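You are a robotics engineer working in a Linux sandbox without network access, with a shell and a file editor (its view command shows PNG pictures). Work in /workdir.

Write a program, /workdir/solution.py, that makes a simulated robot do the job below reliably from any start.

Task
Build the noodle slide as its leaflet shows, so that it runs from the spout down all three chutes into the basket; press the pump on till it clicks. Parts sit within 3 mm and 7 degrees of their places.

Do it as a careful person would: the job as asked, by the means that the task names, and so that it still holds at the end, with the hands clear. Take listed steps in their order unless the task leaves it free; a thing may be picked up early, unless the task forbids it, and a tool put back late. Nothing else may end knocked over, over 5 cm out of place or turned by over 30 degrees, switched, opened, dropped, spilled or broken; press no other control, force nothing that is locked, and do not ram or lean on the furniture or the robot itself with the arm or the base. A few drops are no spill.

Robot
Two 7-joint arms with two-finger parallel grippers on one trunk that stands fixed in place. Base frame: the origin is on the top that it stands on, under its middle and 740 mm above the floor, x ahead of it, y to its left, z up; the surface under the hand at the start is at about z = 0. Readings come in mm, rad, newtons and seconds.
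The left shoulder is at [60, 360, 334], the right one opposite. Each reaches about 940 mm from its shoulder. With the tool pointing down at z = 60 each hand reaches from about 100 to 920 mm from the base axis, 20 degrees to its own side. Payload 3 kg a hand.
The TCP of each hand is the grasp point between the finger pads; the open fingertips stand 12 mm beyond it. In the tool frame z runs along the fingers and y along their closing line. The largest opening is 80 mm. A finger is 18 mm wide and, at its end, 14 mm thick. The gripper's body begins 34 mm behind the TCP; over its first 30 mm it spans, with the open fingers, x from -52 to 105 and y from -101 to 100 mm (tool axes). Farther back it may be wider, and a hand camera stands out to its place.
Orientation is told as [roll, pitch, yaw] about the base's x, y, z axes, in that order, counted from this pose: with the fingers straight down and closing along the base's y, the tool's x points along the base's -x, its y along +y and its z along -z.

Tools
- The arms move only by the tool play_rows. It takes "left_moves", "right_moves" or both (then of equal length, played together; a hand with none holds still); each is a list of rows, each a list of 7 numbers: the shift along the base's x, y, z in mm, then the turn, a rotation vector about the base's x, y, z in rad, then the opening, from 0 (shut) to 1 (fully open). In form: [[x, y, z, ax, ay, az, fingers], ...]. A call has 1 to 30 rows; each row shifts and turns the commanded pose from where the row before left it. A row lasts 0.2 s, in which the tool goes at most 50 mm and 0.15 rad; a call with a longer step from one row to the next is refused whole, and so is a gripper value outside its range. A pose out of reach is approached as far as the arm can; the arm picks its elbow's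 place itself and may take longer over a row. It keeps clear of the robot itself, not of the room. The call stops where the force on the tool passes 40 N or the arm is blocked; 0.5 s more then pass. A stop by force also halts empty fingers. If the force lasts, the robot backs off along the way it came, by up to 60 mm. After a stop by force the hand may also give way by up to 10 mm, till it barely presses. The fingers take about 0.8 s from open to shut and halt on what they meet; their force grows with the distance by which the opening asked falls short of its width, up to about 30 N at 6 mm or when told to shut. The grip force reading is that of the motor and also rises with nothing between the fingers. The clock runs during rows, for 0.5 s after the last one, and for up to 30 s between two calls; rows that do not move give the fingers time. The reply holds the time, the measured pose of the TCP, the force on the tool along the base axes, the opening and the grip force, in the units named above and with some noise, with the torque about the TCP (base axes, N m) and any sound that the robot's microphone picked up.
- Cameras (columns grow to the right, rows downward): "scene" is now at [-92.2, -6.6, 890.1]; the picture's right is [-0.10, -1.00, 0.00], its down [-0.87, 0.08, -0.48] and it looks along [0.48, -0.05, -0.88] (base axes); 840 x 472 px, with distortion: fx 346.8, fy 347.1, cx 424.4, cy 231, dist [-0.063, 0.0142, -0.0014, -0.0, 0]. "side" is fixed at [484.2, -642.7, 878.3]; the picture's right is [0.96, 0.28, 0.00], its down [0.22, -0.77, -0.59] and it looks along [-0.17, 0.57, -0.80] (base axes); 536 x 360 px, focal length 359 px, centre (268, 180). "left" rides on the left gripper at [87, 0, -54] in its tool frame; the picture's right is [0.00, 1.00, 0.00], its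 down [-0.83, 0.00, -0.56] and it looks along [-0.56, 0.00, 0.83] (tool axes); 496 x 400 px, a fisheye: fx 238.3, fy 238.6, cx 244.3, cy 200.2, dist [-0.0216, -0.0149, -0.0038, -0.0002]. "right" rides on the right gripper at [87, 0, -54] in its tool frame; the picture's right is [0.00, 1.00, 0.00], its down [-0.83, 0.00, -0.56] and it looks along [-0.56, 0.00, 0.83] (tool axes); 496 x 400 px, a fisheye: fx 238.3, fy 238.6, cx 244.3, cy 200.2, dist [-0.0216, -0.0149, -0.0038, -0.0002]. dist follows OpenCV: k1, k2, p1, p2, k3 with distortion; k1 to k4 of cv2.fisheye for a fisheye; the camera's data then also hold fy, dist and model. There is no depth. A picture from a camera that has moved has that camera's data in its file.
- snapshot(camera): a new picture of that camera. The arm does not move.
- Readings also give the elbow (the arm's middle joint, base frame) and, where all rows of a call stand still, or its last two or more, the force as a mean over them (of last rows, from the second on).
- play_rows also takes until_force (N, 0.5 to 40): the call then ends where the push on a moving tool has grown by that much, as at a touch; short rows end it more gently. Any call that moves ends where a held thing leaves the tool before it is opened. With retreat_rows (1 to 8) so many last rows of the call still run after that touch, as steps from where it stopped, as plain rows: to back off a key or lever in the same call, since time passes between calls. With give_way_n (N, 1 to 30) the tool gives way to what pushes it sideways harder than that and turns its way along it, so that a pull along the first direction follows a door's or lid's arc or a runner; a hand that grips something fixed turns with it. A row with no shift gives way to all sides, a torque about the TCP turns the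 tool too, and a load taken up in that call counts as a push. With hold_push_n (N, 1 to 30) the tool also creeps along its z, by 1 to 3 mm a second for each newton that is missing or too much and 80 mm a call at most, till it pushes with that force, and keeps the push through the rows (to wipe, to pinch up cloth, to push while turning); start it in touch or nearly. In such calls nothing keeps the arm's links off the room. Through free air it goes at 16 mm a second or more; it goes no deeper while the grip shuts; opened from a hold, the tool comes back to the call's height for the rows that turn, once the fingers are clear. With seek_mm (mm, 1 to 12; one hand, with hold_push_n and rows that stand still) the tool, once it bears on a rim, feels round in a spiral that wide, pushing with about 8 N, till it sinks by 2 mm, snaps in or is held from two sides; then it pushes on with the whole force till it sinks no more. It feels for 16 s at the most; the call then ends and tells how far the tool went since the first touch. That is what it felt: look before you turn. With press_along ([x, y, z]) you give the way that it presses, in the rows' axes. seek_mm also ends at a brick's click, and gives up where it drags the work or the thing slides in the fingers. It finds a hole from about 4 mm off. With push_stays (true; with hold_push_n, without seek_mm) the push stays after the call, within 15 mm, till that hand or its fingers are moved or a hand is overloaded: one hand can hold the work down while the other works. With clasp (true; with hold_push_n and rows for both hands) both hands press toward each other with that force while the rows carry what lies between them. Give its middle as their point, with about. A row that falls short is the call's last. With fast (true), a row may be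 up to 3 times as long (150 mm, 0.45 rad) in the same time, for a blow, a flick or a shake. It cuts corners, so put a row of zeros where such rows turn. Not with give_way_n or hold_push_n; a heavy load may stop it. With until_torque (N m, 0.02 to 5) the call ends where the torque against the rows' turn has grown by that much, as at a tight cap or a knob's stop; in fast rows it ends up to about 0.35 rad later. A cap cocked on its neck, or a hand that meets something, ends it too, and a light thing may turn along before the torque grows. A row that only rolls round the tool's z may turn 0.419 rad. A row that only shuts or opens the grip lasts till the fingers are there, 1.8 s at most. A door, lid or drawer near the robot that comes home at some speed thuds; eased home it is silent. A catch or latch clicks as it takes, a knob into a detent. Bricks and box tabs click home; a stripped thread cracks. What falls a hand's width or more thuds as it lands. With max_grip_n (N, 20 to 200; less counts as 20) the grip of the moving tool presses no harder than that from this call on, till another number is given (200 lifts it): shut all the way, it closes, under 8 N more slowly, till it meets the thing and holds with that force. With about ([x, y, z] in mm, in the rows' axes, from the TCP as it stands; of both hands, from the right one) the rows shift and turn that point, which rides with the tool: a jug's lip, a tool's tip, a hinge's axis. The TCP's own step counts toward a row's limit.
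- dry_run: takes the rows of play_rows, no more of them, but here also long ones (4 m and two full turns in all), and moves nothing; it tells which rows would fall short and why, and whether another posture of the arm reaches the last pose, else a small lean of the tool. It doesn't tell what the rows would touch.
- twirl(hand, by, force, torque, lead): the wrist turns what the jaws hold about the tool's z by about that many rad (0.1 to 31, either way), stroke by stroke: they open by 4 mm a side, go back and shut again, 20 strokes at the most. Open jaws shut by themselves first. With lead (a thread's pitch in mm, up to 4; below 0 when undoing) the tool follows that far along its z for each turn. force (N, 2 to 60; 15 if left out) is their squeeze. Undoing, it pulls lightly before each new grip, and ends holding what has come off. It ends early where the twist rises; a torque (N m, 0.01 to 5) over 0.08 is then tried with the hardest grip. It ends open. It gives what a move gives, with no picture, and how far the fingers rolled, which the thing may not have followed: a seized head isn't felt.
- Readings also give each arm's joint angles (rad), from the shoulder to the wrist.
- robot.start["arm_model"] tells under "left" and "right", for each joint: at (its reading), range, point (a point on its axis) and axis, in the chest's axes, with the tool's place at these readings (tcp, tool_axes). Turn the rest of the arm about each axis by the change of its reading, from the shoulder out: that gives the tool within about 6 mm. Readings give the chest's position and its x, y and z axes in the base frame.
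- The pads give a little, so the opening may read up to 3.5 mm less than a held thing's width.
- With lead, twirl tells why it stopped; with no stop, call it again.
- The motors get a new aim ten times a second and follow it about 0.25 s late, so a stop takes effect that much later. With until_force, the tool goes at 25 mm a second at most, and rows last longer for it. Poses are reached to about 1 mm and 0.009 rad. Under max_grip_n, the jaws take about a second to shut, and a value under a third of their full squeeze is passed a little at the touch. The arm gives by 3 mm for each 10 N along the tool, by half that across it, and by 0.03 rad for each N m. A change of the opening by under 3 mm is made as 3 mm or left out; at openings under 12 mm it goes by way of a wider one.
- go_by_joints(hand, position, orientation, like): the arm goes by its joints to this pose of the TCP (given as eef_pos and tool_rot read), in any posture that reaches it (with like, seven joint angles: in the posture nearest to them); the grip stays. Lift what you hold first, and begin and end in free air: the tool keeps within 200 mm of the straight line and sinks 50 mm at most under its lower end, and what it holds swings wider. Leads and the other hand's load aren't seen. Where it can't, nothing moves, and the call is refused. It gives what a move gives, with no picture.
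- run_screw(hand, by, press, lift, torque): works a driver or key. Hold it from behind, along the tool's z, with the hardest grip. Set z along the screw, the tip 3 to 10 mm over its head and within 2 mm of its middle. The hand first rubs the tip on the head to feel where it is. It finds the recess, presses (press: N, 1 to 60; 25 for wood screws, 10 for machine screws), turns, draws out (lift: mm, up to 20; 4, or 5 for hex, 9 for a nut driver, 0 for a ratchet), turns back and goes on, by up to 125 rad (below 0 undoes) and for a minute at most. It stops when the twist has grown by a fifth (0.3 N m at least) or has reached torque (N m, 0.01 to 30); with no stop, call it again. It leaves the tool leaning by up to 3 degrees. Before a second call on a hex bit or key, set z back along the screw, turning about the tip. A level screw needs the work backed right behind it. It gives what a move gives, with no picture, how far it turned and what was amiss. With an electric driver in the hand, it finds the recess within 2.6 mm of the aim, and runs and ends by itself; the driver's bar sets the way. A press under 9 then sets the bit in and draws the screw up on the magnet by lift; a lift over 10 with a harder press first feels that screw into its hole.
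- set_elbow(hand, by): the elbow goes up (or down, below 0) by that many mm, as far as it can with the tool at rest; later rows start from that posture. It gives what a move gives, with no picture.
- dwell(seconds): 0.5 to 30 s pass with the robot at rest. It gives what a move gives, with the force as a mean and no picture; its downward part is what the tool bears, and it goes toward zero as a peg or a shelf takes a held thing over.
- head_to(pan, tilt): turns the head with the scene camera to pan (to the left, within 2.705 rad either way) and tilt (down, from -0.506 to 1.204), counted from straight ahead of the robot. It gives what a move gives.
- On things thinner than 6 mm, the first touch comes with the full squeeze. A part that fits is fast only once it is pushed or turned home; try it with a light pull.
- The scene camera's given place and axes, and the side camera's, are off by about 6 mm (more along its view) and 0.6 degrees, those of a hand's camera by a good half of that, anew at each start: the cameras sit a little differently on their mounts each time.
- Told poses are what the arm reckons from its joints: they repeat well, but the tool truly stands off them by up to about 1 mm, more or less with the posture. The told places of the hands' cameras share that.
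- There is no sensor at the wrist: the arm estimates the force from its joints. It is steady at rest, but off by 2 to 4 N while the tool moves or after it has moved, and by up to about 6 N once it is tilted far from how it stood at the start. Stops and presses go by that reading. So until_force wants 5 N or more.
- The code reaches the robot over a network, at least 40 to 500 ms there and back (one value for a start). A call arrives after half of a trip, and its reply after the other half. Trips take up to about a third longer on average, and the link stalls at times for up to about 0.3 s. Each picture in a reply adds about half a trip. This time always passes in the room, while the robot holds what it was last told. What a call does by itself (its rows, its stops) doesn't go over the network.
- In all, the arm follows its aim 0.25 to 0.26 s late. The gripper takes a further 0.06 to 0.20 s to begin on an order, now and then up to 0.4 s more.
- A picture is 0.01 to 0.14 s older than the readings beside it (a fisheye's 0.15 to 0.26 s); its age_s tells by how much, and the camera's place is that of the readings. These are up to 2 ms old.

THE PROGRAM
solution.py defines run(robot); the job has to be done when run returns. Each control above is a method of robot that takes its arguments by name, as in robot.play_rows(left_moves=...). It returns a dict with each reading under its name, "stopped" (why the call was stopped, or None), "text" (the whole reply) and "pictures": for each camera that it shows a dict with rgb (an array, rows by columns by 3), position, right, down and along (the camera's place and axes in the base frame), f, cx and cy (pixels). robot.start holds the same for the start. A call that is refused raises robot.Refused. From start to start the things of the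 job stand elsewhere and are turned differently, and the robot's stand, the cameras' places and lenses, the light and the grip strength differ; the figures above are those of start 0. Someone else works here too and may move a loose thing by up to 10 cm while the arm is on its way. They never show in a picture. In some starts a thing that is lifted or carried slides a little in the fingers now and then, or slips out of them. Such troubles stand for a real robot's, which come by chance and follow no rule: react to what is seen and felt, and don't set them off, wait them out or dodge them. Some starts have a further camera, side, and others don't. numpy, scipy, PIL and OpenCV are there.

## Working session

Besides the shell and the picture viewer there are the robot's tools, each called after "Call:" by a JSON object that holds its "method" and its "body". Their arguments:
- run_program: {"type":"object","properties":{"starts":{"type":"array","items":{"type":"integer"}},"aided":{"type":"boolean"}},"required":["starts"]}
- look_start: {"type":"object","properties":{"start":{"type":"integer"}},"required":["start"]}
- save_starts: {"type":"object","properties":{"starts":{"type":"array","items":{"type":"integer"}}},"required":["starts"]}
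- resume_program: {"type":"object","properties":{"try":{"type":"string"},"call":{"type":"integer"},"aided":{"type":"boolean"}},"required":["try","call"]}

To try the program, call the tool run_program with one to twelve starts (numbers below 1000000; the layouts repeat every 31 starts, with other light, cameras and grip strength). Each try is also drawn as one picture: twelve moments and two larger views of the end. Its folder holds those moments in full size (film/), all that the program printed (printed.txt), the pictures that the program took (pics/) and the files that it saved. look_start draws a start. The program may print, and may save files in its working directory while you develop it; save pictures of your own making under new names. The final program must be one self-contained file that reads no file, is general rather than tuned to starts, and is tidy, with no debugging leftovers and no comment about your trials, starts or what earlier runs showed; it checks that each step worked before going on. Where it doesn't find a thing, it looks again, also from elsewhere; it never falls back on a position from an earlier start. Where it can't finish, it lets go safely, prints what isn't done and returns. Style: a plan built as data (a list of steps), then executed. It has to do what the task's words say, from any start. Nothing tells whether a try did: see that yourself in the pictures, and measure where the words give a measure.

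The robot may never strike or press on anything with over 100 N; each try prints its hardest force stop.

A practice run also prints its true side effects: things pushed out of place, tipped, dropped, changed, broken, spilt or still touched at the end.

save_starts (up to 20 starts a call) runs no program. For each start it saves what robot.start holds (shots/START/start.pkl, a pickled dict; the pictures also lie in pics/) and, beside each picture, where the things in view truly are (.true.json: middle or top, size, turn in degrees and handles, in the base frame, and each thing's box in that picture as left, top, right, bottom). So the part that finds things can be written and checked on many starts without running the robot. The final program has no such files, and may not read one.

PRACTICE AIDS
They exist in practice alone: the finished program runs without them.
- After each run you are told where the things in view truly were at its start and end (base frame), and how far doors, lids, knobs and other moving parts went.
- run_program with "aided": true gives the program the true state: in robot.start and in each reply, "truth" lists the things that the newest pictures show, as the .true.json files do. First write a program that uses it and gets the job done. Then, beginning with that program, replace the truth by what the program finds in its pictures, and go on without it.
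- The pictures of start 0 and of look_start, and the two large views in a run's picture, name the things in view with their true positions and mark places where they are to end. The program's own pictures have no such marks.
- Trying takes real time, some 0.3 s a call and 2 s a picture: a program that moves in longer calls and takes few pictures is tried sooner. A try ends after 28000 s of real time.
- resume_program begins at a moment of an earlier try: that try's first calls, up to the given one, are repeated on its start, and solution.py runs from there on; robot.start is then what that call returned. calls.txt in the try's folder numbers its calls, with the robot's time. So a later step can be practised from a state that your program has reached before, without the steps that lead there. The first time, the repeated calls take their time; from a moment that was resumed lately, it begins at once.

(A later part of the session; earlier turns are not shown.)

Call:
{"method": "run_program", "body": {"starts": [145,146,147,148,149,150,151,152]}}

```text
start 145: the program ran to its end; ended at 1019 s after 449 calls; force stops 0; side effects: none; picture: runs/031_start145/film.png
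truly, at the start (base frame, mm): noodle slide basin middle [303.0, -14.0, 25.0], turned -93.0 degrees; bamboo joint middle [159.0, -277.0, 15.0], turned 87.0 degrees; bamboo chute middle [216.0, 377.0, 25.0], turned -130.0 degrees; bamboo joint middle [373.0, -405.0, 36.0], turned 40.0 degrees; bamboo joint middle [450.0, -312.0, 36.0], turned -70.0 degrees; bamboo chute middle [349.0, 263.0, 32.0], turned -91.0 degrees; bamboo joint middle [240.0, -435.0, 36.0], turned -158.0 degrees; bamboo joint middle [398.0, -197.0, 36.0], turned 32.0 degrees; bamboo joint middle [477.0, -139.0, 15.0], turned 11.0 degrees; bamboo chute middle [503.0, 271.0, 32.0], turned 9.0 degrees; noodle basket middle [313.0, -215.0, 33.0], turned 4.0 degrees; spring onion dish middle [548.0, -338.0, 19.0], turned -104.0 degrees; riser pipe middle [465.0, -405.0, 85.0], turned -90.0 degrees; water spout middle [268.0, 243.0, 26.0], turned 85.0 degrees; water pump middle [335.0, -329.0, 28.0], turned -36.0 degrees; noodle slide leaflet middle [638.0, 3.0, 133.0], turned -89.0 degrees
truly, at the end (base frame, mm): noodle slide basin middle [303.0, -14.0, 25.0], turned -93.0 degrees; bamboo joint middle [374.0, -19.0, 148.0], turned 85.0 degrees; bamboo chute middle [374.0, -18.0, 186.0], turned -95.0 degrees; bamboo joint middle [316.0, -104.0, 106.0], turned 179.0 degrees; bamboo joint middle [316.0, -104.0, 64.0], turned 178.0 degrees; bamboo chute middle [231.0, -48.0, 102.0], turned 87.0 degrees; bamboo joint middle [373.0, -20.0, 64.0], turned -93.0 degrees; bamboo joint middle [231.0, -47.0, 64.0], turned -3.0 degrees; bamboo joint middle [373.0, -19.0, 106.0], turned -94.0 degrees; bamboo chute middle [317.0, -104.0, 144.0], turned 179.0 degrees; noodle basket middle [246.0, 66.0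, 29.0], turned -17.0 degrees; spring onion dish middle [313.0, 16.0, 53.0], turned -2.0 degrees; riser pipe middle [379.0, 91.0, 158.0], turned -2.0 degrees; water spout middle [378.0, 73.0, 239.0], turned -92.0 degrees; water pump middle [379.0, 91.0, 66.0], turned -3.0 degrees
fit pump (black post): the pump is not where it was
The slide is built.
calls 449 pics 102 cpu 148 clock [1019.2]

start 146: the program ran to its end; ended at 1262 s after 543 calls; force stops 0; side effects: none; picture: runs/031_start146/film.png
truly, at the start (base frame, mm): noodle slide basin middle [343.0, -6.0, 25.0], turned -89.0 degrees; bamboo joint middle [157.0, -263.0, 15.0], turned 93.0 degrees; bamboo chute middle [238.0, 255.0, 32.0], turned -134.0 degrees; bamboo joint middle [376.0, -489.0, 15.0], turned 176.0 degrees; bamboo joint middle [247.0, -412.0, 36.0], turned 87.0 degrees; bamboo chute middle [366.0, 266.0, 32.0], turned -92.0 degrees; bamboo joint middle [494.0, -241.0, 36.0], turned 157.0 degrees; bamboo joint middle [243.0, -187.0, 36.0], turned -11.0 degrees; bamboo joint middle [288.0, -323.0, 36.0], turned -64.0 degrees; bamboo chute middle [539.0, 266.0, 25.0], turned -178.0 degrees; noodle basket middle [394.0, -217.0, 33.0], turned -115.0 degrees; spring onion dish middle [458.0, -320.0, 25.0], turned 156.0 degrees; riser pipe middle [465.0, -405.0, 85.0], turned -90.0 degrees; water spout middle [513.0, 412.0, 26.0], turned 30.0 degrees; water pump middle [398.0, -397.0, 28.0], turned -172.0 degrees; noodle slide leaflet middle [648.0, -19.0, 133.0], turned -87.0 degrees
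truly, at the end (base frame, mm): noodle slide basin middle [343.0, -6.0, 25.0], turned -89.0 degrees; bamboo joint middle [413.0, -8.0, 148.0], turned -89.0 degrees; bamboo chute middle [363.0, -97.0, 144.0], turned -178.0 degrees; bamboo joint middle [413.0, -8.0, 106.0], turned -89.0 degrees; bamboo joint middle [413.0, -8.0, 64.0], turned -179.0 degrees; bamboo chute middle [273.0, -46.0, 102.0], turned 90.0 degrees; bamboo joint middle [361.0, -96.0, 64.0], turned -179.0 degrees; bamboo joint middle [273.0, -45.0, 64.0], turned 1.0 degrees; bamboo joint middle [362.0, -97.0, 106.0], turned -89.0 degrees; bamboo chute middle [413.0, -7.0, 186.0], turned -89.0 degrees; noodle basket middle [281.0, 68.0, 29.0], turned -93.0 degrees; spring onion dish middle [350.0, 24.0, 53.0], turned -179.0 degrees; riser pipe middle [411.0, 102.0, 158.0], turned 0.0 degrees; water spout middle [411.0, 85.0, 239.0], turned -90.0 degrees; water pump middle [411.0, 103.0, 66.0], turned -90.0 degrees
fit pump (black post): the pump is not where it was
fit joint (third green post): the joint does not go onto its peg
fit joint (third green post): the joint does not go onto its peg
fit joint (third green post): the joint is not where it was
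The slide is built.
calls 543 pics 124 cpu 177 clock [1261.6]

start 147: the program ran to its end; ended at 1263 s after 513 calls; force stops 0; side effects: none; picture: runs/031_start147/film.png
truly, at the start (base frame, mm): noodle slide basin middle [343.0, 194.0, 25.0], turned -91.0 degrees; bamboo joint middle [166.0, -56.0, 15.0], turned -90.0 degrees; bamboo chute middle [160.0, 489.0, 20.0], turned 134.0 degrees; bamboo joint middle [151.0, -208.0, 15.0], turned 88.0 degrees; bamboo joint middle [231.0, -158.0, 36.0], turned 81.0 degrees; bamboo chute middle [344.0, 530.0, 32.0], turned -114.0 degrees; bamboo joint middle [386.0, -218.0, 36.0], turned 139.0 degrees; bamboo joint middle [481.0, -156.0, 36.0], turned 127.0 degrees; bamboo joint middle [546.0, -251.0, 15.0], turned -91.0 degrees; bamboo chute middle [395.0, 389.0, 32.0], turned 1.0 degrees; noodle basket middle [465.0, -31.0, 33.0], turned -2.0 degrees; spring onion dish middle [349.0, -109.0, 25.0], turned 54.0 degrees; riser pipe middle [464.0, -224.0, 85.0], turned -94.0 degrees; water spout middle [477.0, 590.0, 26.0], turned 177.0 degrees; water pump middle [302.0, -255.0, 28.0], turned -59.0 degrees; noodle slide leaflet middle [650.0, 175.0, 133.0], turned -87.0 degrees
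truly, at the end (base frame, mm): noodle slide basin middle [343.0, 194.0, 25.0], turned -91.0 degrees; bamboo joint middle [413.0, 191.0, 106.0], turned -91.0 degrees; bamboo chute middle [413.0, 191.0, 186.0], turned -91.0 degrees; bamboo joint middle [413.0, 191.0, 64.0], turned 179.0 degrees; bamboo joint middle [272.0, 158.0, 64.0], turned 89.0 degrees; bamboo chute middle [360.0, 104.0, 144.0], turned 180.0 degrees; bamboo joint middle [359.0, 104.0, 106.0], turned 179.0 degrees; bamboo joint middle [359.0, 104.0, 64.0], turned 89.0 degrees; bamboo joint middle [413.0, 191.0, 148.0], turned 179.0 degrees; bamboo chute middle [273.0, 157.0, 102.0], turned 89.0 degrees; noodle basket middle [283.0, 271.0, 29.0], turned 50.0 degrees; spring onion dish middle [351.0, 224.0, 53.0], turned 88.0 degrees; riser pipe middle [415.0, 301.0, 158.0], turned -1.0 degrees; water spout middle [414.0, 283.0, 239.0], turned -91.0 degrees; water pump middle [415.0, 301.0, 66.0], turned 179.0 degrees
fit pump (black post): the pump is not where it was
fit pump (black post): the right hand ended 528 mm and 127 degrees short (None)
The slide is built.
calls 513 pics 118 cpu 155 clock [1262.5]

start 148: the program ran to its end; ended at 1533 s after 605 calls; force stops 0; side effects: none; picture: runs/031_start148/film.png
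truly, at the start (base frame, mm): noodle slide basin middle [345.0, 200.0, 25.0], turned -92.0 degrees; bamboo joint middle [159.0, -134.0, 15.0], turned 90.0 degrees; bamboo chute middle [226.0, 450.0, 32.0], turned 30.0 degrees; bamboo joint middle [161.0, -276.0, 15.0], turned 127.0 degrees; bamboo joint middle [449.0, -132.0, 36.0], turned 140.0 degrees; bamboo chute middle [232.0, 611.0, 32.0], turned -152.0 degrees; bamboo joint middle [165.0, -181.0, 15.0], turned -95.0 degrees; bamboo joint middle [383.0, 41.0, 28.0], turned 5.0 degrees; bamboo joint middle [547.0, -236.0, 15.0], turned -91.0 degrees; bamboo chute middle [466.0, 530.0, 32.0], turned 5.0 degrees; noodle basket middle [455.0, -35.0, 33.0], turned -90.0 degrees; spring onion dish middle [308.0, -182.0, 25.0], turned 102.0 degrees; riser pipe middle [465.0, -205.0, 85.0], turned -90.0 degrees; water spout middle [450.0, 419.0, 26.0], turned -54.0 degrees; water pump middle [416.0, -236.0, 28.0], turned -125.0 degrees; noodle slide leaflet middle [638.0, 255.0, 133.0], turned -84.0 degrees
truly, at the end (base frame, mm): noodle slide basin middle [345.0, 200.0, 25.0], turned -92.0 degrees; bamboo joint middle [415.0, 196.0, 106.0], turned -92.0 degrees; bamboo chute middle [415.0, 197.0, 186.0], turned -91.0 degrees; bamboo joint middle [415.0, 195.0, 64.0], turned 88.0 degrees; bamboo joint middle [274.0, 164.0, 64.0], turned 178.0 degrees; bamboo chute middle [361.0, 109.0, 144.0], turned 178.0 degrees; bamboo joint middle [415.0, 196.0, 148.0], turned 88.0 degrees; bamboo joint middle [360.0, 110.0, 64.0], turned -92.0 degrees; bamboo joint middle [360.0, 109.0, 106.0], turned 178.0 degrees; bamboo chute middle [274.0, 163.0, 102.0], turned 88.0 degrees; noodle basket middle [285.0, 277.0,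 29.0], turned -64.0 degrees; spring onion dish middle [354.0, 230.0, 53.0], turned -2.0 degrees; riser pipe middle [418.0, 306.0, 158.0], turned -1.0 degrees; water spout middle [418.0, 288.0, 239.0], turned -91.0 degrees; water pump middle [418.0, 306.0, 66.0], turned 180.0 degrees
fit pump (black post): the pump is not where it was
fit joint (third green post): the left hand ended 117 mm and 113 degrees short (stopped in row 15 (left hand): the held thing left the tool; the commanded pose is now the measured one)
The slide is built.
calls 605 pics 137 cpu 262 clock [1532.8]

start 149: the program ran to its end; ended at 1275 s after 540 calls; force stops 1, the hardest at 40 N; side effects: none; picture: runs/031_start149/film.png
truly, at the start (base frame, mm): noodle slide basin middle [321.0, 135.0, 25.0], turned -12.0 degrees; bamboo joint middle [303.0, -124.0, 36.0], turned 73.0 degrees; bamboo chute middle [220.0, 481.0, 32.0], turned -114.0 degrees; bamboo joint middle [171.0, 5.0, 15.0], turned -96.0 degrees; bamboo joint middle [323.0, -187.0, 36.0], turned 55.0 degrees; bamboo chute middle [396.0, 382.0, 32.0], turned -22.0 degrees; bamboo joint middle [333.0, -295.0, 36.0], turned -154.0 degrees; bamboo joint middle [246.0, -163.0, 36.0], turned 10.0 degrees; bamboo joint middle [555.0, -198.0, 15.0], turned -90.0 degrees; bamboo chute middle [480.0, 566.0, 32.0], turned -84.0 degrees; noodle basket middle [466.0, -75.0, 33.0], turned 171.0 degrees; spring onion dish middle [370.0, -72.0, 25.0], turned 87.0 degrees; riser pipe middle [465.0, -255.0, 85.0], turned -90.0 degrees; water spout middle [391.0, 542.0, 27.0], turned -32.0 degrees; water pump middle [396.0, -193.0, 28.0], turned -92.0 degrees; noodle slide leaflet middle [655.0, 146.0, 133.0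], turned -92.0 degrees
truly, at the end (base frame, mm): noodle slide basin middle [321.0, 135.0, 25.0], turned -12.0 degrees; bamboo joint middle [343.0, 59.0, 64.0], turned 78.0 degrees; bamboo chute middle [413.0, 133.0, 144.0], turned -102.0 degrees; bamboo joint middle [339.0, 203.0, 148.0], turned -102.0 degrees; bamboo joint middle [413.0, 132.0, 106.0], turned 78.0 degrees; bamboo chute middle [344.0, 59.0, 102.0], turned 168.0 degrees; bamboo joint middle [338.0, 203.0, 64.0], turned -102.0 degrees; bamboo joint middle [413.0, 133.0, 64.0], turned -12.0 degrees; bamboo joint middle [338.0, 203.0, 106.0], turned -102.0 degrees; bamboo chute middle [338.0, 203.0, 186.0], turned -12.0 degrees; noodle basket middle [233.0, 89.0, 29.0], turned -129.0 degrees; spring onion dish middle [293.0, 149.0, 53.0], turned 77.0 degrees; riser pipe middle [230.0, 226.0, 158.0], turned -13.0 degrees; water spout middle [247.0, 222.0, 239.0], turned -14.0 degrees; water pump middle [230.0, 226.0, 66.0], turned -12.0 degrees
fit basket (ring): the basket is not where it was
fit pump (black post): the pump is not where it was
fit joint (second green post): the left hand ended 219 mm and 16 degrees short (stopped in row 8 (left hand): the held thing left the tool; the commanded pose is now the measured one)
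fit riser (black post): the right hand ended 478 mm and 137 degrees short (stopped in row 11 (right hand): the held thing left the tool; the commanded pose is now the measured one)
fit spout (black post): the spout does not go onto its peg
The slide is built.
calls 540 pics 126 cpu 187 clock [1274.8]

start 150: the program ran to its end; ended at 957 s after 443 calls; force stops 2, the hardest at 40 N; side effects: none; picture: runs/031_start150/film.png
truly, at the start (base frame, mm): noodle slide basin middle [291.0, 150.0, 25.0], turned -91.0 degrees; bamboo joint middle [171.0, -186.0, 36.0], turned -139.0 degrees; bamboo chute middle [140.0, 484.0, 29.0], turned 6.0 degrees; bamboo joint middle [202.0, -287.0, 36.0], turned 164.0 degrees; bamboo joint middle [271.0, -274.0, 36.0], turned -17.0 degrees; bamboo chute middle [311.0, 424.0, 32.0], turned -88.0 degrees; bamboo joint middle [152.0, -243.0, 36.0], turned -18.0 degrees; bamboo joint middle [187.0, -33.0, 36.0], turned 65.0 degrees; bamboo joint middle [323.0, -283.0, 36.0], turned -8.0 degrees; bamboo chute middle [445.0, 434.0, 32.0], turned -87.0 degrees; noodle basket middle [430.0, -92.0, 33.0], turned 171.0 degrees; spring onion dish middle [331.0, -102.0, 25.0], turned 123.0 degrees; riser pipe middle [415.0, -255.0, 85.0], turned -90.0 degrees; water spout middle [308.0, 571.0, 26.0], turned 148.0 degrees; water pump middle [410.0, -192.0, 28.0], turned 97.0 degrees; noodle slide leaflet middle [604.0, 164.0, 133.0], turned -87.0 degrees
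truly, at the end (base frame, mm): noodle slide basin middle [291.0, 150.0, 25.0], turned -91.0 degrees; bamboo joint middle [308.0, 60.0, 64.0], turned 179.0 degrees; bamboo chute middle [362.0, 147.0, 186.0], turned -90.0 degrees; bamboo joint middle [362.0, 146.0, 148.0], turned 90.0 degrees; bamboo joint middle [361.0, 146.0, 64.0], turned 89.0 degrees; bamboo chute middle [221.0, 113.0, 102.0], turned 88.0 degrees; bamboo joint middle [308.0, 60.0, 106.0], turned -91.0 degrees; bamboo joint middle [221.0, 113.0, 64.0], turned 88.0 degrees; bamboo joint middle [361.0, 146.0, 106.0], turned -90.0 degrees; bamboo chute middle [309.0, 59.0, 144.0], turned 180.0 degrees; noodle basket middle [231.0, 227.0, 29.0], turned 133.0 degrees; spring onion dish middle [300.0, 180.0, 53.0], turned 89.0 degrees; riser pipe middle [363.0, 257.0, 158.0], turned -90.0 degrees; water spout middle [363.0, 239.0, 239.0], turned -90.0 degrees; water pump middle [363.0, 257.0, 66.0], turned 0.0 degrees
fit pump (black post): the pump is not where it was
fit chute (third green post): the right hand ended 67 mm and 52 degrees short (stopped in row 9 (right hand): the force on the tool passed its limit at 40 N (the readings are from after the stop); the commanded pose is now the measured one)
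fit chute (third green post): the right hand ended 10 mm and 9 degrees short (stopped in row 9 (right hand): the force on the tool passed its limit at 40 N (the readings are from after the stop); the commanded pose is now the measured one)
The slide is built.
calls 443 pics 101 cpu 188 clock [957.0]

start 151: the program ran to its end; ended at 1182 s after 477 calls; force stops 0; side effects: none; picture: runs/031_start151/film.png
truly, at the start (base frame, mm): noodle slide basin middle [349.0, 105.0, 25.0], turned -91.0 degrees; bamboo joint middle [372.0, -57.0, 27.0], turned 12.0 degrees; bamboo chute middle [227.0, 475.0, 32.0], turned -89.0 degrees; bamboo joint middle [491.0, -212.0, 36.0], turned 20.0 degrees; bamboo joint middle [334.0, -234.0, 36.0], turned -2.0 degrees; bamboo chute middle [353.0, 390.0, 32.0], turned -89.0 degrees; bamboo joint middle [347.0, -133.0, 36.0], turned 163.0 degrees; bamboo joint middle [267.0, -214.0, 36.0], turned 108.0 degrees; bamboo joint middle [232.0, -332.0, 36.0], turned -62.0 degrees; bamboo chute middle [453.0, 391.0, 32.0], turned -89.0 degrees; noodle basket middle [322.0, -337.0, 33.0], turned -82.0 degrees; spring onion dish middle [495.0, -132.0, 25.0], turned -98.0 degrees; riser pipe middle [465.0, -305.0, 85.0], turned -90.0 degrees; water spout middle [499.0, 532.0, 26.0], turned 48.0 degrees; water pump middle [531.0, -294.0, 20.0], turned -78.0 degrees; noodle slide leaflet middle [635.0, 126.0, 133.0], turned -90.0 degrees
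truly, at the end (base frame, mm): noodle slide basin middle [349.0, 105.0, 25.0], turned -91.0 degrees; bamboo joint middle [420.0, 101.0, 106.0], turned -1.0 degrees; bamboo chute middle [419.0, 101.0, 186.0], turned -91.0 degrees; bamboo joint middle [365.0, 14.0, 106.0], turned 89.0 degrees; bamboo joint middle [365.0, 15.0, 64.0], turned -91.0 degrees; bamboo chute middle [278.0, 68.0, 102.0], turned 89.0 degrees; bamboo joint middle [278.0, 69.0, 64.0], turned 179.0 degrees; bamboo joint middle [419.0, 100.0, 148.0], turned 89.0 degrees; bamboo joint middle [419.0, 101.0, 64.0], turned -1.0 degrees; bamboo chute middle [366.0, 14.0, 144.0], turned 179.0 degrees; noodle basket middle [289.0, 181.0, 29.0], turned -41.0 degrees; spring onion dish middle [358.0, 134.0, 53.0], turned -91.0 degrees; riser pipe middle [421.0, 211.0, 158.0], turned 0.0 degrees; water spout middle [421.0, 194.0, 239.0], turned -90.0 degrees; water pump middle [421.0, 211.0, 66.0], turned -1.0 degrees
fit joint (second green post): the left hand ended 148 mm and 42 degrees short (stopped in row 6 (left hand): the held thing left the tool; the commanded pose is now the measured one)
fit spout (black post): the fingers did not get hold of the spout
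fit spout (black post): the spout is not where it was
fit spout (black post): the left hand ended 564 mm and 144 degrees short (stopped in row 11 (left hand): the held thing left the tool; the commanded pose is now the measured one)
The slide is built.
calls 477 pics 113 cpu 143 clock [1181.8]

start 152: the program ran to its end; ended at 1529 s after 547 calls; force stops 0; side effects: none; picture: runs/031_start152/film.png
truly, at the start (base frame, mm): noodle slide basin middle [373.0, 175.0, 25.0], turned -91.0 degrees; bamboo joint middle [207.0, -85.0, 36.0], turned -154.0 degrees; bamboo chute middle [194.0, 575.0, 32.0], turned -106.0 degrees; bamboo joint middle [210.0, -238.0, 36.0], turned 58.0 degrees; bamboo joint middle [162.0, -178.0, 15.0], turned -84.0 degrees; bamboo chute middle [322.0, 424.0, 32.0], turned -92.0 degrees; bamboo joint middle [371.0, -6.0, 36.0], turned -34.0 degrees; bamboo joint middle [274.0, -213.0, 36.0], turned 96.0 degrees; bamboo joint middle [272.0, -143.0, 36.0], turned -157.0 degrees; bamboo chute middle [466.0, 486.0, 32.0], turned -26.0 degrees; noodle basket middle [509.0, -81.0, 33.0], turned 175.0 degrees; spring onion dish middle [258.0, -16.0, 25.0], turned 100.0 degrees; riser pipe middle [465.0, -205.0, 85.0], turned -90.0 degrees; water spout middle [298.0, 629.0, 26.0], turned 107.0 degrees; water pump middle [408.0, -225.0, 28.0], turned -69.0 degrees; noodle slide leaflet middle [660.0, 191.0, 133.0], turned -89.0 degrees
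truly, at the end (base frame, mm): noodle slide basin middle [373.0, 175.0, 25.0], turned -91.0 degrees; bamboo joint middle [389.0, 84.0, 64.0], turned 179.0 degrees; bamboo chute middle [443.0, 172.0, 186.0], turned -91.0 degrees; bamboo joint middle [443.0, 171.0, 106.0], turned 89.0 degrees; bamboo joint middle [443.0, 171.0, 148.0], turned -1.0 degrees; bamboo chute middle [302.0, 138.0, 102.0], turned 87.0 degrees; bamboo joint middle [302.0, 138.0, 64.0], turned -2.0 degrees; bamboo joint middle [443.0, 171.0, 64.0], turned 179.0 degrees; bamboo joint middle [389.0, 84.0, 106.0], turned 179.0 degrees; bamboo chute middle [390.0, 84.0, 144.0], turned 180.0 degrees; noodle basket middle [313.0, 252.0, 29.0], turned -155.0 degrees; spring onion dish middle [381.0, 205.0, 53.0], turned 88.0 degrees; riser pipe middle [445.0, 282.0, 158.0], turned 0.0 degrees; water spout middle [445.0, 264.0, 239.0], turned -90.0 degrees; water pump middle [445.0, 282.0, 66.0], turned -1.0 degrees
fit pump (black post): the pump is not where it was
fit chute (third green post): the chute is not where it was
fit chute (third green post): the fingers did not get hold of the chute
fit chute (third green post): the chute is not where it was
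fit chute (third green post): the fingers did not get hold of the chute
fit chute (third green post): the chute is not where it was
fit chute (third green post): the fingers did not get hold of the chute
fit chute (third green post): the chute is not where it was
fit chute (third green post): the chute is not where it was
fit spout (black post): the spout is not where it was
The slide is built.
calls 547 pics 128 cpu 342 clock [1528.5]
```

```bash
cd /workdir && cat tr.sh; for s in 145 146 150; do ./tr.sh 031_start$s "pump is not where" 6 8 | cut -c1-200; echo; done
```

```text
#!/bin/bash
# context of troubles: tr.sh RUN pattern before after
grep -v "basin seen" runs/$1/notes.txt | grep -B${3:-5} -A${4:-2} "TROUBLE.*$2" | sed 's/stopped in row/row/; s/the force on the tool changed by as much as was asked.*/touch/' | cut -c1-150
106    lowered [-0.1 0.4 -0.6 0.1 0.1 0.0] [-0.3 -1.6 1.5]
109    placed <0.0 -0.2 0.2|0.0 0.2 0.3> 0.40
109 STEP fit pump (black post) 0
109 effort pump 1
109 pick right (312.3 -309.9 28.8 y-40.6 t89.9) (321.2 -317.2 30.7 y-39.3 t14.9) 75.00
112    loose seen <1.3 -3.4 1.4|0.2 0.9 1.1> 0.31 3.65
112 TROUBLE the pump is not where it was
123 pump (310.2 -313.2 28.9 y-33.6 t90.7) 0.35 4
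123 STEP fit pump (black post) 0
123 effort pump 1
123 pick right (310.2 -313.2 28.9 y-33.6 t90.7) (319.1 -320.6 30.6 y-39.6 t15.7) 75.00
125    loose seen <1.5 0.1 0.6|-0.5 0.0 1.1> 0.34 0.47
125 pump (310.4 -313.2 28.9 y-33.2 t90.8) 0.33 5
128    gripped pump 38.90 40.00 <0.2 -0.8 -0.7|-0.1 -0.4 -0.3> [-0.8 -0.4 0.3] 
130    held seen <-1.7 -0.0 1.2|-4.0 -0.4 -1.4> 0.37 24

81    lowered [0.6 0.4 -0.8 -0.1 0.1 -0.1] [-0.2 -1.8 3.4]
84    placed <-0.7 0.0 -0.9|0.0 -0.3 -0.3> 0.36
84 STEP fit pump (black post) 0
84 effort pump 1
84 pick right (426.9 -388.7 29.0 y-159.6 t89.5) (414.3 -390.5 35.1 y17.8 t20.7) 75.00
87    loose seen <0.8 -4.2 -0.5|-0.7 1.9 -1.1> 0.26 4.16
87 TROUBLE the pump is not where it was
98 pump (425.5 -384.7 28.0 y-150.4 t89.4) 0.34 5
98 STEP fit pump (black post) 0
98 effort pump 1
98 pick right (425.5 -384.7 28.0 y-150.4 t89.4) (412.9 -386.6 34.2 y18.1 t20.7) 75.00
102    loose seen <0.0 0.0 -0.9|0.1 1.9 -0.1> 0.29 0.05
102 pump (425.5 -384.6 28.2 y-149.9 t90.2) 0.32 6
105    gripped pump 39.40 40.00 <0.5 1.4 1.2|-0.4 0.1 0.2> [0.5 -2.1 -1.8] 
107    held seen <-0.9 1.0 -0.6|-3.5 -0.6 0.3> 0.23 108

85    held seen <0.5 -0.5 -1.6|-0.6 1.3 0.7> 0.33 24
91    lowered [-0.1 0.6 0.1 -0.2 0.0 -0.2] [-1.1 -1.9 3.1]
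94    placed <0.1 -0.0 -0.2|0.0 -0.1 0.1> 0.36
94 STEP fit pump (black post) 0
94 pick right (413.0 -222.1 28.5 y94.2 t90.0) (409.9 -184.3 29.9 y94.7 t45.0) 45.00
97    loose seen <-1.7 3.3 0.4|-0.9 3.8 -0.2> 0.32 3.78
97 TROUBLE the pump is not where it was
111 pump (409.2 -222.1 29.4 y81.8 t92.0) 0.36 5
111 STEP fit pump (black post) 0
111 effort pump 2
111 pick right (409.2 -222.1 29.4 y81.8 t92.0) (405.7 -182.8 30.2 y91.1 t54.9) 37.50
114    loose seen <1.1 0.4 -0.1|0.4 -2.9 0.5> 0.29 0.36
114 pump (409.1 -222.1 29.1 y82.0 t91.7) 0.34 6
117    gripped pump 39.10 40.00 <0.2 0.4 0.0|-0.1 -0.1 -0.1> [-0.7 -1.7 1.1] 
119    held seen <0.0 0.4 0.1|0.2 0.2 0.7> 0.51 1
```

```bash
cd /workdir && ./tr.sh 031_start150 "force on the tool" 10 14 | cut -c1-220; echo; ./tr.sh 031_start147 "528 mm" 8 8 | cut -c1-220
```

```text
305    held seen <-2.4 -0.2 5.6|-0.5 -0.3 0.5> 0.39 24
308 hand over (400.0 270.0 230.0 y-121.1 t93.9) (374.5 229.3 239.3 y57.8 t0.0)
313    held seen <0.2 0.1 0.1|-0.1 0.3 -0.8> 0.39 1
316    gripped chute 38.60 40.00 <0.1 -0.1 -0.3|0.0 0.2 0.1> [-0.4 -0.8 1.7] 
320    held seen <0.2 -0.1 -0.3|0.4 -0.7 -0.3> 0.33 1
320 deliver right (556.3 -164.1 53.0 y44.6 t9.1)
321 aside (570.7 -149.7 8.0 y45.0 t0.0)
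322    stop: row 18 (right hand): touch
322    set down (571.4 -150.1 -0.1 y44.9 t0.1) [1.1 -0.3 1.8]
333    stop: row 9 (right hand): the force on the tool passed its limit at 40 N (the reading
333 TROUBLE the right hand ended 67 mm and 52 degrees short (row 9 (right hand): the force on the tool passed its limit at 40 N (the readings are from
336    stop: row 9 (right hand): the force on the tool passed its limit at 40 N (the reading
336 TROUBLE the right hand ended 10 mm and 9 degrees short (row 9 (right hand): the force on the tool passed its limit at 40 N (the readings are from 
345 chute (571.8 -148.8 -0.2 y44.3 t0.0) 0.45 3
345 STEP fit chute (third green post) 3
345 pick right (571.8 -148.8 -0.2 y44.3 t0.0) (571.9 -148.8 43.1 y-135.7 t5.0) 5.00
349    loose seen <0.4 -0.0 -0.0|0.1 0.0 -0.2> 0.52 0.34
349 chute (572.1 -148.7 -0.2 y44.2 t0.0) 0.46 4
352    gripped chute 38.60 40.00 <0.3 0.4 -0.3|0.0 0.0 0.3> [0.2 1.0 1.1] 
354    held seen <-0.1 0.2 -0.4|-0.5 -0.1 0.1> 0.34 1
354 deliver right (362.0 145.6 204.7 y89.6 t5.0)
356    held seen <0.3 -0.1 0.1|-0.7 0.0 0.0> 0.39 1
362    lowered [-0.2 0.4 -0.4 -0.2 -0.3 0.1] [-0.5 -0.3 2.8]
365    placed <-0.2 0.2 -0.4|-0.5 -0.0 0.1> 0.46
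365 STEP fit riser (black post) 1
365 pick right (414.9 -255.0 8.1 y-1.1 t0.0) (414.9 -255.0 141.6 y88.9 t0.0) 0.00
368    loose seen <-0.1 -0.4 0.0|0.0 -0.0 1.0> 0.18 0.38

112 pick right (291.5 -227.0 28.5 y-71.1 t91.1) (296.2 -235.9 30.0 y117.5 t28.9) 120.00
116    loose seen <0.2 -0.0 -0.2|0.0 0.2 -0.6> 0.46 0.19
116 pump (291.5 -226.9 28.5 y-73.2 t91.2) 0.40 6
119    gripped pump 38.90 40.00 <-0.1 -0.1 0.1|-0.4 -0.1 0.0> [-0.8 1.7 2.4] 
121    held seen <-0.1 -0.2 -0.6|0.2 0.2 0.1> 0.36 1
121 hand over (400.0 270.0 230.0 y-149.6 t90.3) (413.0 277.6 253.8 y-24.9 t30.0)
126    held seen <-0.8 -0.0 0.7|-0.6 -0.1 0.0> 0.27 24
129    gripped pump 40.00 40.00 <0.6 -0.0 -0.3|-0.3 -0.2 -0.4> [0.3 1.4 1.9] 
133 TROUBLE the right hand ended 528 mm and 127 degrees short (None)
144 STEP fit pump (black post) 0
150    held seen <-0.3 -0.0 -1.4|-0.6 0.0 0.3> 0.32 24
151    socket 0.26
151 deliver left (413.7 301.7 73.3 y-44.6 t0.4)
153    held seen <-1.3 -0.1 0.5|0.0 2.6 -0.1> 0.29 24
157    stop: row 6 (left hand): touch
157    lowered [-0.1 -0.1 11.7 -0.2 -0.2 0.1] [-0.7 0.7 2.4]
161    placed <-0.2 0.0 1.8|0.3 0.5 0.6> 0.32
```

```bash
cd /workdir && cat lg.py | head -30; python lg.py 031_start150 "list(range(322,346))" | cut -c1-260
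```

```text
from dev import *
S,L,n0=pickle.load(open(glob.glob(f'/workdir/runs/{sys.argv[1]}*/log.pkl')[0],'rb'))
for i in eval(sys.argv[2]):
    n,k,r=L[i-n0-1]
    if isinstance(r,str) or n=='snapshot': print(i,n,r if isinstance(r,str) else '',{a:np.round(b,2) if a!='hand' and a!='camera' else b for a,b in k.items()});continue
    h=k.get('hand') or ('left' if 'left_moves' in k else 'right')
    extra={a:b for a,b in r.items() if not a.startswith(('left_','right_','text','pict','chest','head','stopped in','stops so','time')) and b}
    print(i,n,h,len(k.get(h+'_moves',[])),k.get('until_force',''),ps(tool_of(r,h)),np.array(r[h+'_joint angles']),'w',r[h+'_grip_width'],'F',r[h+'_wrist_force'],str(extra)[:260])
322 play_rows right 18 7 (557.1 -164.4 44.9 y44.4 t9.0) [ 0.51  0.48 -0.08  2.32  0.49  0.22 -0.81] w 38.6 F [1.1, -0.3, 1.8] {'stopped': "stopped in row 18 (right hand): the force on the tool changed by as much as was asked; the commanded pose now lies on the
323 play_rows right 2  (557.1 -164.5 44.8 y44.4 t9.0) [ 0.51  0.49 -0.08  2.32  0.49  0.22 -0.81] w 53.6 F [0.9, -0.4, 1.3] {"right joints allow a turn about the tool's z of": [3.316, -4.014]}
324 play_rows right 9  (549.3 -172.8 113.7 y44.4 t9.0) [ 0.58  0.28 -0.19  2.4   0.37  0.34 -0.71] w 53.6 F [-0.9, -0.2, 0.2] {"right joints allow a turn about the tool's z of": [3.316, -4.014]}
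325 play_rows right 2  (549.3 -172.8 113.6 y44.4 t9.0) [ 0.58  0.28 -0.19  2.4   0.37  0.34 -0.71] w 79.6 F [-1.0, -0.3, 0.2] {"right joints allow a turn about the tool's z of": [3.316, -4.014]}
326 play_rows right 9  (549.8 -173.2 399.8 y44.4 t9.0) [ 0.58 -0.2  -0.23  2.15  0.03  1.05 -0.43] w 79.6 F [-1.0, -0.3, 0.2] {"right joints allow a turn about the tool's z of": [2.443, -3.316]}
327 play_rows right 19  (531.4 -81.9 237.1 y-59.8 t3.8) [ 0.6   0.12 -0.08  2.18  0.1   0.85  1.49] w 79.6 F [0.7, -0.8, 1.6] {"right joints allow a turn about the tool's z of": [0.524, -5.061]}
328 snapshot  {'camera': 'right'}
329 play_rows right 17  (502.7 -189.8 237.4 y29.9 t3.9) [ 0.48 -0.05 -0.11  2.38 -0.01  0.88 -0.14] w 79.6 F [0.6, 0.7, -0.2] {"right joints allow a turn about the tool's z of": [2.094, -3.491]}
330 snapshot  {'camera': 'right'}
331 play_rows right 17  (609.8 -218.3 237.2 y120.1 t4.1) [ 0.48  0.17 -0.22  2.12 -0.04  0.84 -1.8 ] w 79.6 F [0.1, -0.9, 0.3] {"right joints allow a turn about the tool's z of": [4.538, -1.92]}
332 snapshot  {'camera': 'right'}
333 play_rows right 17  (624.2 -176.8 240.0 y158.2 t5.0) [ 0.43  0.2  -0.12  2.08 -0.03  0.79 -2.42] w 79.6 F [-0.2, 0.1, 0.3] {'stopped': 'stopped in row 9 (right hand): the force on the tool passed its limit at 40 N (the readings are from after the stop); th
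334 play_rows right 5  (623.3 -176.7 400.3 y158.3 t4.7) [ 0.42  0.06 -0.1   1.84 -0.04  1.18 -2.42] w 79.6 F [-0.3, -0.3, 0.0] {"right joints allow a turn about the tool's z of": [4.363, -1.222]}
335 play_rows right 30  (626.1 -110.0 262.6 y-36.6 t4.5) [ 0.66  0.28 -0.28  1.9   0.19  0.97  0.92] w 79.6 F [-0.4, -1.6, 1.6] {"right joints allow a turn about the tool's z of": [1.222, -4.712]}
336 play_rows right 10  (620.1 -91.7 242.7 y-81.0 t4.0) [ 0.77  0.3  -0.36  1.94  0.18  0.86  1.73] w 79.6 F [-0.3, -1.2, -0.6] {'stopped': 'stopped in row 9 (right hand): the force on the tool passed its limit at 40 N (the readings are from after the stop); t
337 play_rows right 5  (619.5 -91.8 400.2 y-81.1 t4.2) [ 0.76  0.16 -0.36  1.71  0.11  1.23  1.79] w 79.6 F [-1.0, -0.3, -0.5] {"right joints allow a turn about the tool's z of": [0.175, -5.411]}
338 play_rows right 11  (552.4 -52.5 236.5 y-30.0 t3.7) [ 0.75  0.22 -0.21  2.04  0.13  0.92  0.98] w 79.6 F [1.7, 0.3, 1.2] {"right joints allow a turn about the tool's z of": [1.047, -4.712]}
339 snapshot  {'camera': 'right'}
340 play_rows right 17  (581.1 -159.5 237.7 y59.8 t3.9) [ 0.52  0.17 -0.14  2.1  -0.02  0.93 -0.65] w 79.6 F [0.4, 0.7, -0.1] {"right joints allow a turn about the tool's z of": [2.793, -2.967]}
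341 snapshot  {'camera': 'right'}
342 play_rows right 21  (599.5 -91.4 250.2 y179.9 t29.0) [ 0.46  0.13 -0.01  2.27 -0.66  0.35 -2.11] w 79.6 F [0.4, -2.3, 1.3] {"right joints allow a turn about the tool's z of": [5.411, -1.571]}
343 snapshot  {'camera': 'right'}
344 play_rows right 5  (598.8 -91.5 400.0 y179.9 t28.9) [ 0.46 -0.08  0.04  2.13 -0.38  0.67 -2.39] w 79.6 F [0.5, -0.1, -0.6] {"right joints allow a turn about the tool's z of": [4.363, -1.222]}
345 go_by_joints right 0  (380.1 -450.2 449.9 y-0.1 t0.0) [-0.26 -0.72 -0.01  2.43 -0.01  1.44 -0.27] w 79.6 F [1.1, 0.8, -0.2] {}
```

```bash
cd /workdir && python lg.py 031_start147 "list(range(129,137))" | cut -c1-400; cat src/c_arm.py src/g_rig.py
```

```text
129 play_rows left 2  (413.0 278.9 253.4 y-24.3 t29.5) [-0.24 -0.21  0.32  2.48  0.35  1.33 -0.53] w 40.0 F [0.3, 1.4, 1.9] {"left joints allow a turn about the tool's z of": [3.142, -2.618]}
130 play_rows right 2  (399.7 270.7 229.9 y-149.4 t90.0) [ 0.69  0.6   0.58  2.01 -2.49  1.26 -0.61] w 54.0 F [-0.9, 2.6, -1.2] {"right joints allow a turn about the tool's z of": [2.967, -3.142]}
131 play_rows right 8  (339.7 235.4 229.7 y-149.4 t90.0) [ 0.69  0.5   0.65  2.2  -2.41  1.37 -0.56] w 54.0 F [-1.2, 1.6, -1.4] {"right joints allow a turn about the tool's z of": [2.967, -3.142]}
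132 play_rows right 30  (444.6 130.7 429.3 y-160.7 t92.7) [ 0.5  -0.02  0.61  2.2  -1.9   1.05 -0.68] w 54.0 F [-1.0, 4.0, -1.2] {'right hand out of reach, approached as far as the arm can': 'row 11 (row 11: the arm would meet the other arm; short by 21.0 mm and 0.052 rad)', "right joints allow a turn about the tool's z of": [0.0, -2.443]}
133 play_rows right 10  (354.7 76.9 430.8 y-160.8 t92.0) [ 0.68  0.15  0.76  2.05 -1.41  1.91 -0.08] w 54.0 F [-2.0, 4.0, -0.9] {"right joints allow a turn about the tool's z of": [2.094, -3.491]}
134 play_rows left 15  (380.2 613.8 450.6 y-0.2 t0.2) [-0.63 -0.48 -0.04  2.25 -0.01  1.38 -0.66] w 40.0 F [-0.8, -1.2, -0.6] {"left joints allow a turn about the tool's z of": [4.014, -2.967]}
135 go_by_joints right 0  (343.1 254.4 399.8 y-90.1 t4.0) [ 0.52  0.44  0.77  1.45 -0.29  1.31 -3.41] w 54.0 F [-0.3, -1.6, -1.6] {}
136 play_rows right 8  (342.4 253.8 221.5 y-89.7 t3.8) [ 0.56  0.57  0.68  1.72 -0.4   0.94 -3.34] w 54.0 F [-1.7, 0.3, -0.7] {"right joints allow a turn about the tool's z of": [5.76, -0.524]}


# ---------------------------------------------------------------------------
# The robot's own shape and kinematics
# ---------------------------------------------------------------------------

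MAX_OPENING = 80.0
CAMERA_ON_TOOL = frame(Y, [-0.5623, 0.0, 0.8269], [86.6, 0.0, -53.4])

# Boxes in the tool frame, as (lowest corner, highest corner).
PALM_BOXES = np.array([
    [[-20, -101, -60], [20, 101, -34]],
    [[-30, -102, -110], [30, 102, -52]],
    [[-52, -19, -83], [-28, 19, -44]],
    [[-46, -46, -250], [46, 46, -105]],
    [[-32, -92, -162], [32, 100, -105]],
    [[28, -7, -98], [84, 7, -66]],
    [[75, -15, -82], [112, 15, -46]],
], float)
CAMERA_BOXES = [5, 6]
FINGER_BOXES = np.array([
    [[-9, 0, -7], [9, 14.5, 12]],
    [[-10, 3, -17], [10, 21, -7]],
    [[-10.5, 4, -35], [10.5, 26.5, -17]],
], float)
HAND_EXTENT = np.array([[[-52, -102, -250], [112, 102, 12]]], float)
# Balls round an arm's foot and shoulder, however it is turned: (mm below the shoulder, radius).
TRUNK = (*((down, 85) for down in range(320, 190, -20)), (170, 78), (135, 72), (100, 72), (0, 125))
PAD_MIDDLE = 2.0
MOST_SWING = 2.0        # rad; beyond it the shoulder is wound up, and few ways lead on
FAR = 25.0              # gaps count up to here


@functools.lru_cache
def hand_boxes(opening):
    one = FINGER_BOXES + Y * opening / 2
    other = one.copy()
    other[:, :, 1] = -one[:, ::-1, 1]
    return np.concatenate([PALM_BOXES, one, other])


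def box_corners(boxes):
    return np.concatenate([list(itertools.product(*box.T)) for box in boxes])


@functools.cache
def hand_skin(opening):
    """Points on the hand's faces."""
    points = []
    for low, high in hand_boxes(opening):
        grid = np.array(list(itertools.product(*(np.linspace(a, b, int((b - a) / 8) + 2) for a, b in zip(low, high)))))
        points.append(grid[((grid == low) | (grid == high)).any(axis=1)])
    return np.concatenate(points)


def box_distances(points, boxes):
    """How far each point is from the nearest box."""
    points = np.ascontiguousarray(points.T)
    outside = np.maximum(np.maximum(boxes[:, 0, :, None] - points, points - boxes[:, 1, :, None]), 0)
    return np.sqrt((outside * outside).sum(axis=1).min(axis=0))


class Cloud:
    """Points, kept in small clusters so that those near a hand are quickly found."""

    def __init__(self, points):
        self.tree = cKDTree(points)
        self.clusters = points[np.pad(self.tree.indices, (0, -len(points) % 24), "edge")].reshape(-1, 24, 3)
        self.centres = self.clusters.mean(axis=1)
        self.radii = np.linalg.norm(self.clusters - self.centres[:, None], axis=2).max(axis=1)

    def gap(self, tool, opening):
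        """The gap to a hand, up to FAR."""
        axes, place, boxes = tool[:3, :3], place_of(tool), hand_boxes(opening)
        near = box_distances((self.centres - place) @ axes, HAND_EXTENT) - self.radii < FAR
        distances, radii = box_distances((self.centres[near] - place) @ axes, boxes), self.radii[near]
        points = self.clusters[near][distances - radii < (distances + radii).min(initial=FAR)].reshape(-1, 3)
        return box_distances((points - place) @ axes, boxes).min(initial=FAR)


class Arm:
    """Kinematics of one arm, for many postures at once, and balls that enclose its links."""

    def __init__(self, start, side):
        model = start["arm_model"][side]
        chest = shift(start["chest position"])
        chest[:3, :3] = np.transpose(start["chest axes"])
        self.at = np.array(model["at"])
        self.low, self.high = np.transpose(model["range"])
        self.points = apply(chest, model["point"])
        self.axes = unit(np.array(model["axis"]) @ chest[:3, :3].T)
        self.tool = chest @ frame(model["tool_axes"][0], model["tool_axes"][2], model["tcp"])
        self.shoulder = self.points[1]
        self.trunk = np.array([[*self.shoulder - Z * down, radius] for down, radius in TRUNK])
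        self.sense = np.sign(self.axes[0, 2])
        self.twists = np.zeros((7, 4, 4))
        self.twists[:, :3, :3] = np.cross(np.eye(3), self.axes[:, None])
        self.twists[:, :3, 3] = np.cross(self.points, self.axes)
        self._enclose_links()

    def _enclose_links(self):
        _, shoulder, bend, elbow, wrist, _, flange = self.points
        _, pitch2, _, pitch4, roll5, pitch6, _ = self.axes
        upper = unit(bend - shoulder)
        fore = roll5 * np.sign(roll5 @ (wrist - elbow))
        along = self.tool[:3, 2]
        balls = [(0, shoulder - Z * d, 62) for d in (280, 235, 190, 145, 100)]
        pedestal = len(balls)
        balls += [(0, shoulder - pitch2 * d, 60) for d in (20, 75)]
        balls += [(1, shoulder + pitch2 * d, 60) for d in (20, 75)]
        balls += [(1, shoulder + upper * d, 60) for d in (110, 170)]
        balls += [(2, bend - upper * d, 57) for d in (90, 40)]
        balls += [(2, elbow + pitch4 * d, 55) for d in (15, 60)]
        balls += [(3, elbow - pitch4 * d, 55) for d in (15, 60)]
        balls += [(3, wrist - fore * d, 58) for d in (330, 280)]
        balls += [(4, wrist - fore * a + pitch6 * b, r) for a, b, r in
                  ((220, 0, 60), (175, 45, 50), (120, 80, 36), (70, 88, 36), (0, 45, 58), (0, 78, 54))]
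        balls += [(5, wrist, 52), (5, flange - along * 100, 52), (5, flange - along * 140, 52)]
        balls += [(6, flange - along * 40, 48)]
        self.ball_link = np.array([b[0] for b in balls])
        self.ball_centre = np.array([[*b[1], 1.0] for b in balls])
        self.ball_radius = np.array([b[2] for b in balls], float)
        self.berth = self.ball_radius + np.where(np.arange(len(balls)) < pedestal, 41, 10)  # the robot keeps this off

    def links(self, q):
        """How each link has moved since the model's readings: (postures, 7, 4, 4)."""
        angle = (np.atleast_2d(q) - self.at)[:, :, None, None]
        moved = np.eye(4) + np.sin(angle) * self.twists + (1 - np.cos(angle)) * (self.twists @ self.twists)
        for i in range(1, 7):
            moved[:, i] = moved[:, i - 1] @ moved[:, i]
        return moved

    def tools(self, q):
        return self.links(q)[:, 6] @ self.tool

    def balls(self, q):
        return (self.links(q)[:, self.ball_link, :3] @ self.ball_centre[:, :, None])[..., 0]

    def solve(self, q, goals, rounds):
        """Least joint motion from q towards tool poses; also tells which were reached."""
        q = np.array(np.atleast_2d(q), float)
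        lever = 250.0
        for k in range(rounds + 1):
            moved = self.links(q)
            tool = moved[:, 6] @ self.tool
            twist = Rotation.from_matrix(goals[..., :3, :3] @ tool[:, :3, :3].transpose(0, 2, 1)).as_rotvec()
            error = np.hstack([(goals[..., :3, 3] - tool[:, :3, 3]) / lever, twist])
            size = np.linalg.norm(error, axis=1, keepdims=True)
            if k == rounds or size.max() < 1e-3:
                break
            axes = (moved[:, :, :3, :3] @ self.axes[:, :, None])[..., 0]
            points = (moved[:, :, :3, :3] @ self.points[:, :, None])[..., 0] + moved[:, :, :3, 3]
            J = np.concatenate([np.cross(axes, tool[:, None, :3, 3] - points) / lever, axes], axis=2)
            error *= np.minimum(1, 0.5 / (size + 1e-9))
            for _ in range(2):
                normal = J.transpose(0, 2, 1) @ J + 2e-3 * np.eye(6)
                step = (J @ np.linalg.solve(normal, error[:, :, None]))[..., 0]
                pinned = ((q >= self.high) & (step > 0)) | ((q <= self.low) & (step < 0))
                if not pinned.any():
                    break
                J = J * ~pinned[:, :, None]
            q = np.clip(q + step, self.low, self.high)
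        return q, size[:, 0] < 5e-3

    def follow(self, q, poses):
        """The postures in which the arm goes through the poses, or None where it can't or would wind itself up."""
        postures, most_swing = [], max(MOST_SWING, abs(q[2]) + 0.3)
        for pose in poses:
            (q,), (reached,) = self.solve(q, pose, 5)
            if not reached or self.slack(q) < 0.03 or abs(q[2]) > most_swing:
                return None
            postures.append(q)
        return np.array(postures)

    def postures(self, goals, swings=(0.0, -0.6, 0.6, -1.2, 1.2)):
        """Postures with the elbow swung to either side: (goals, swings, 7), and which reach."""
        goals = np.repeat(np.reshape(goals, (-1, 4, 4)), len(swings), axis=0)
        swing = np.resize(swings, len(goals))
        flange = goals[:, :3, 3] - 200 * goals[:, :3, 2] - self.shoulder
        bearing = np.arctan2(flange[:, 1], flange[:, 0])
        far = np.clip((np.hypot(flange[:, 0], flange[:, 1]) - 300) / 450, 0, 1)
        yaw = np.arctan2(-goals[:, 1, 0] - goals[:, 0, 1], goals[:, 1, 1] - goals[:, 0, 0])
        middle = (self.low[6] + self.high[6]) / 2
        roll = middle + wrap(self.sense * (bearing - yaw) - middle, 2 * np.pi)
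        seeds = np.column_stack([self.sense * bearing + 0.9 * swing, 0.2 + 0.6 * far + 0.3 * np.abs(swing),
                                 -swing, 2.6 - 1.3 * far, 0.7 * swing, np.full(len(goals), 1.0), roll])
        q, reached = self.solve(np.clip(seeds, self.low, self.high), goals, 30)
        reached &= (np.abs(q[:, [0, 2]]) < MOST_SWING).all(axis=1)
        return q.reshape(-1, len(swings), 7), reached.reshape(-1, len(swings))

    def slack(self, q):
        """How far the tightest joint is from its end, in rad."""
        return np.minimum(q - self.low, self.high - q).min(axis=-1)

    def strain(self, q):
        """How awkward a posture is: near a joint's end, with the elbow swung out, or stretched."""
        return (12 * max(0.0, 0.27 - self.slack(q)) + 0.7 * abs(q[2]) + 4 * max(0.0, abs(q[2]) - 0.9)
                + 0.3 * abs(q[4]) + 2 * max(0.0, 1.8 - q[3]))


# ---------------------------------------------------------------------------
# The robot's controls
# ---------------------------------------------------------------------------

SIDE = {"left": 1, "right": -1}
OTHER = {"left": "right", "right": "left"}


class Trouble(Exception):
    """Something did not go as planned."""


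class Unsure(Trouble):
    """The part is still held, but not as planned. Nothing else can have changed."""


class Rig:
    """The robot, in terms of poses and views."""

    def __init__(self, robot):
        self.robot, self.state = robot, dict(robot.start)
        self.arms = {hand: Arm(robot.start, hand) for hand in SIDE}
        self.mounts = {camera: np.eye(4) for camera in ("scene", *SIDE)}
        self.asked = dict.fromkeys(SIDE, MAX_OPENING)
        self.last_moved = "left"
        self.sounds = []

    def call(self, control, **arguments):
        try:
            reply = getattr(self.robot, control)(**arguments)
        except self.robot.Refused as refusal:
            raise Trouble(f"{control} was refused: {refusal}") from None
        if control != "snapshot":
            self.state.update(reply)
        if "heard" in reply:
            self.sounds.append(str(reply["heard"]))
        return reply

    def tool(self, hand):
        pose = shift(self.state[f"{hand}_eef_pos"])
        pose[:3, :3] = Rotation.from_euler("xyz", self.state[f"{hand}_tool_rot"]).as_matrix()
        return pose @ FINGERS_DOWN

    def posture(self, hand):
        return np.array(self.state[f"{hand}_joint angles"])

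    def width(self, hand):
        return self.state[f"{hand}_grip_width"]

    def force(self, hand):  #DEV
        return np.array(self.state[f"{hand}_wrist_force"])  #DEV
  #DEV
    def rows(self, hand, poses):
        fingers = min(1.0, self.asked[hand] / MAX_OPENING)
        return [[*step_between(a, b).tolist(), fingers] for a, b in zip([self.tool(hand), *poses], poses)]

    def play(self, hand, poses, **options):
        """Goes through the poses, one to a row. Returns the last reply."""
        rows, self.last_moved = self.rows(hand, poses), hand
        for first in range(0, len(rows), 30):
            reply = self.call("play_rows", **{f"{hand}_moves": rows[first:first + 30]}, **options)
            if reply["stopped"]:
                break
        if "left the tool" in str(reply["stopped"]):    # the fingers have yet to shut, and the part to come to rest
            self.call("dwell", seconds=3)
        return reply

    def slide(self, hand, goal, mm=30.0, **options):
        """Goes straight to a pose, by so many mm a row. Returns why it stopped short, or None."""
        return self.play(hand, poses_between(self.tool(hand), goal, mm, mm / 300) + [goal], **options)["stopped"]

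    def settle(self, hand, goal):
        """Goes to a pose close by, and corrects what it misses it by."""
        for _ in range(4):
            self.play(hand, [goal, goal])
            distance, angle = gap_between(self.tool(hand), goal)
            if distance < 0.6 and angle < 0.4:
                break

    def fingers(self, hand, opening):
        if opening != self.asked[hand]:
            self.asked[hand] = opening
            self.play(hand, [self.tool(hand)] * 2)

    def jump(self, hand, goal, posture):
        """Goes by the joints to a pose and posture. Tells whether the robot found a way."""
        angles = Rotation.from_matrix((goal @ FINGERS_DOWN)[:3, :3]).as_euler("xyz")
        try:
            return not self.call("go_by_joints", hand=hand, position=place_of(goal).tolist(), orientation=angles.tolist(),
                                 like=posture.tolist())["stopped"]
        except Trouble:
            return False

    def look(self, camera):
        picture = self.call("snapshot", camera=camera)["pictures"][camera]
        hands, balls = [], [[[0, 0, 10, 60]]]       # the foot of the head's stand, and then the arms
        for hand, arm in self.arms.items():
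            balls.append([[arm.shoulder[0] - back, arm.shoulder[1], 0, 88] for back in (0, 50, 100)])
            boxes = hand_boxes(self.width(hand))
            hands.append((self.tool(hand), np.delete(boxes, CAMERA_BOXES, axis=0) if hand == camera else boxes))
            seen = arm.ball_link < (4 if hand == camera else 7)
            balls.append(np.column_stack([arm.balls(self.posture(hand))[0], arm.ball_radius])[seen])
        told, pads = frame(picture["right"], picture["along"], picture["position"]), []
        if camera in SIDE:
            told = self.tool(camera) @ CAMERA_ON_TOOL
            pads = [Thing(PAD, self.tool(camera) @ turn(Z, a) @ shift(0, self.width(camera) / 2, 0)) for a in (0, 180)]
        return View(picture, told, self.mounts[camera], hands, np.concatenate(balls), pads)
```

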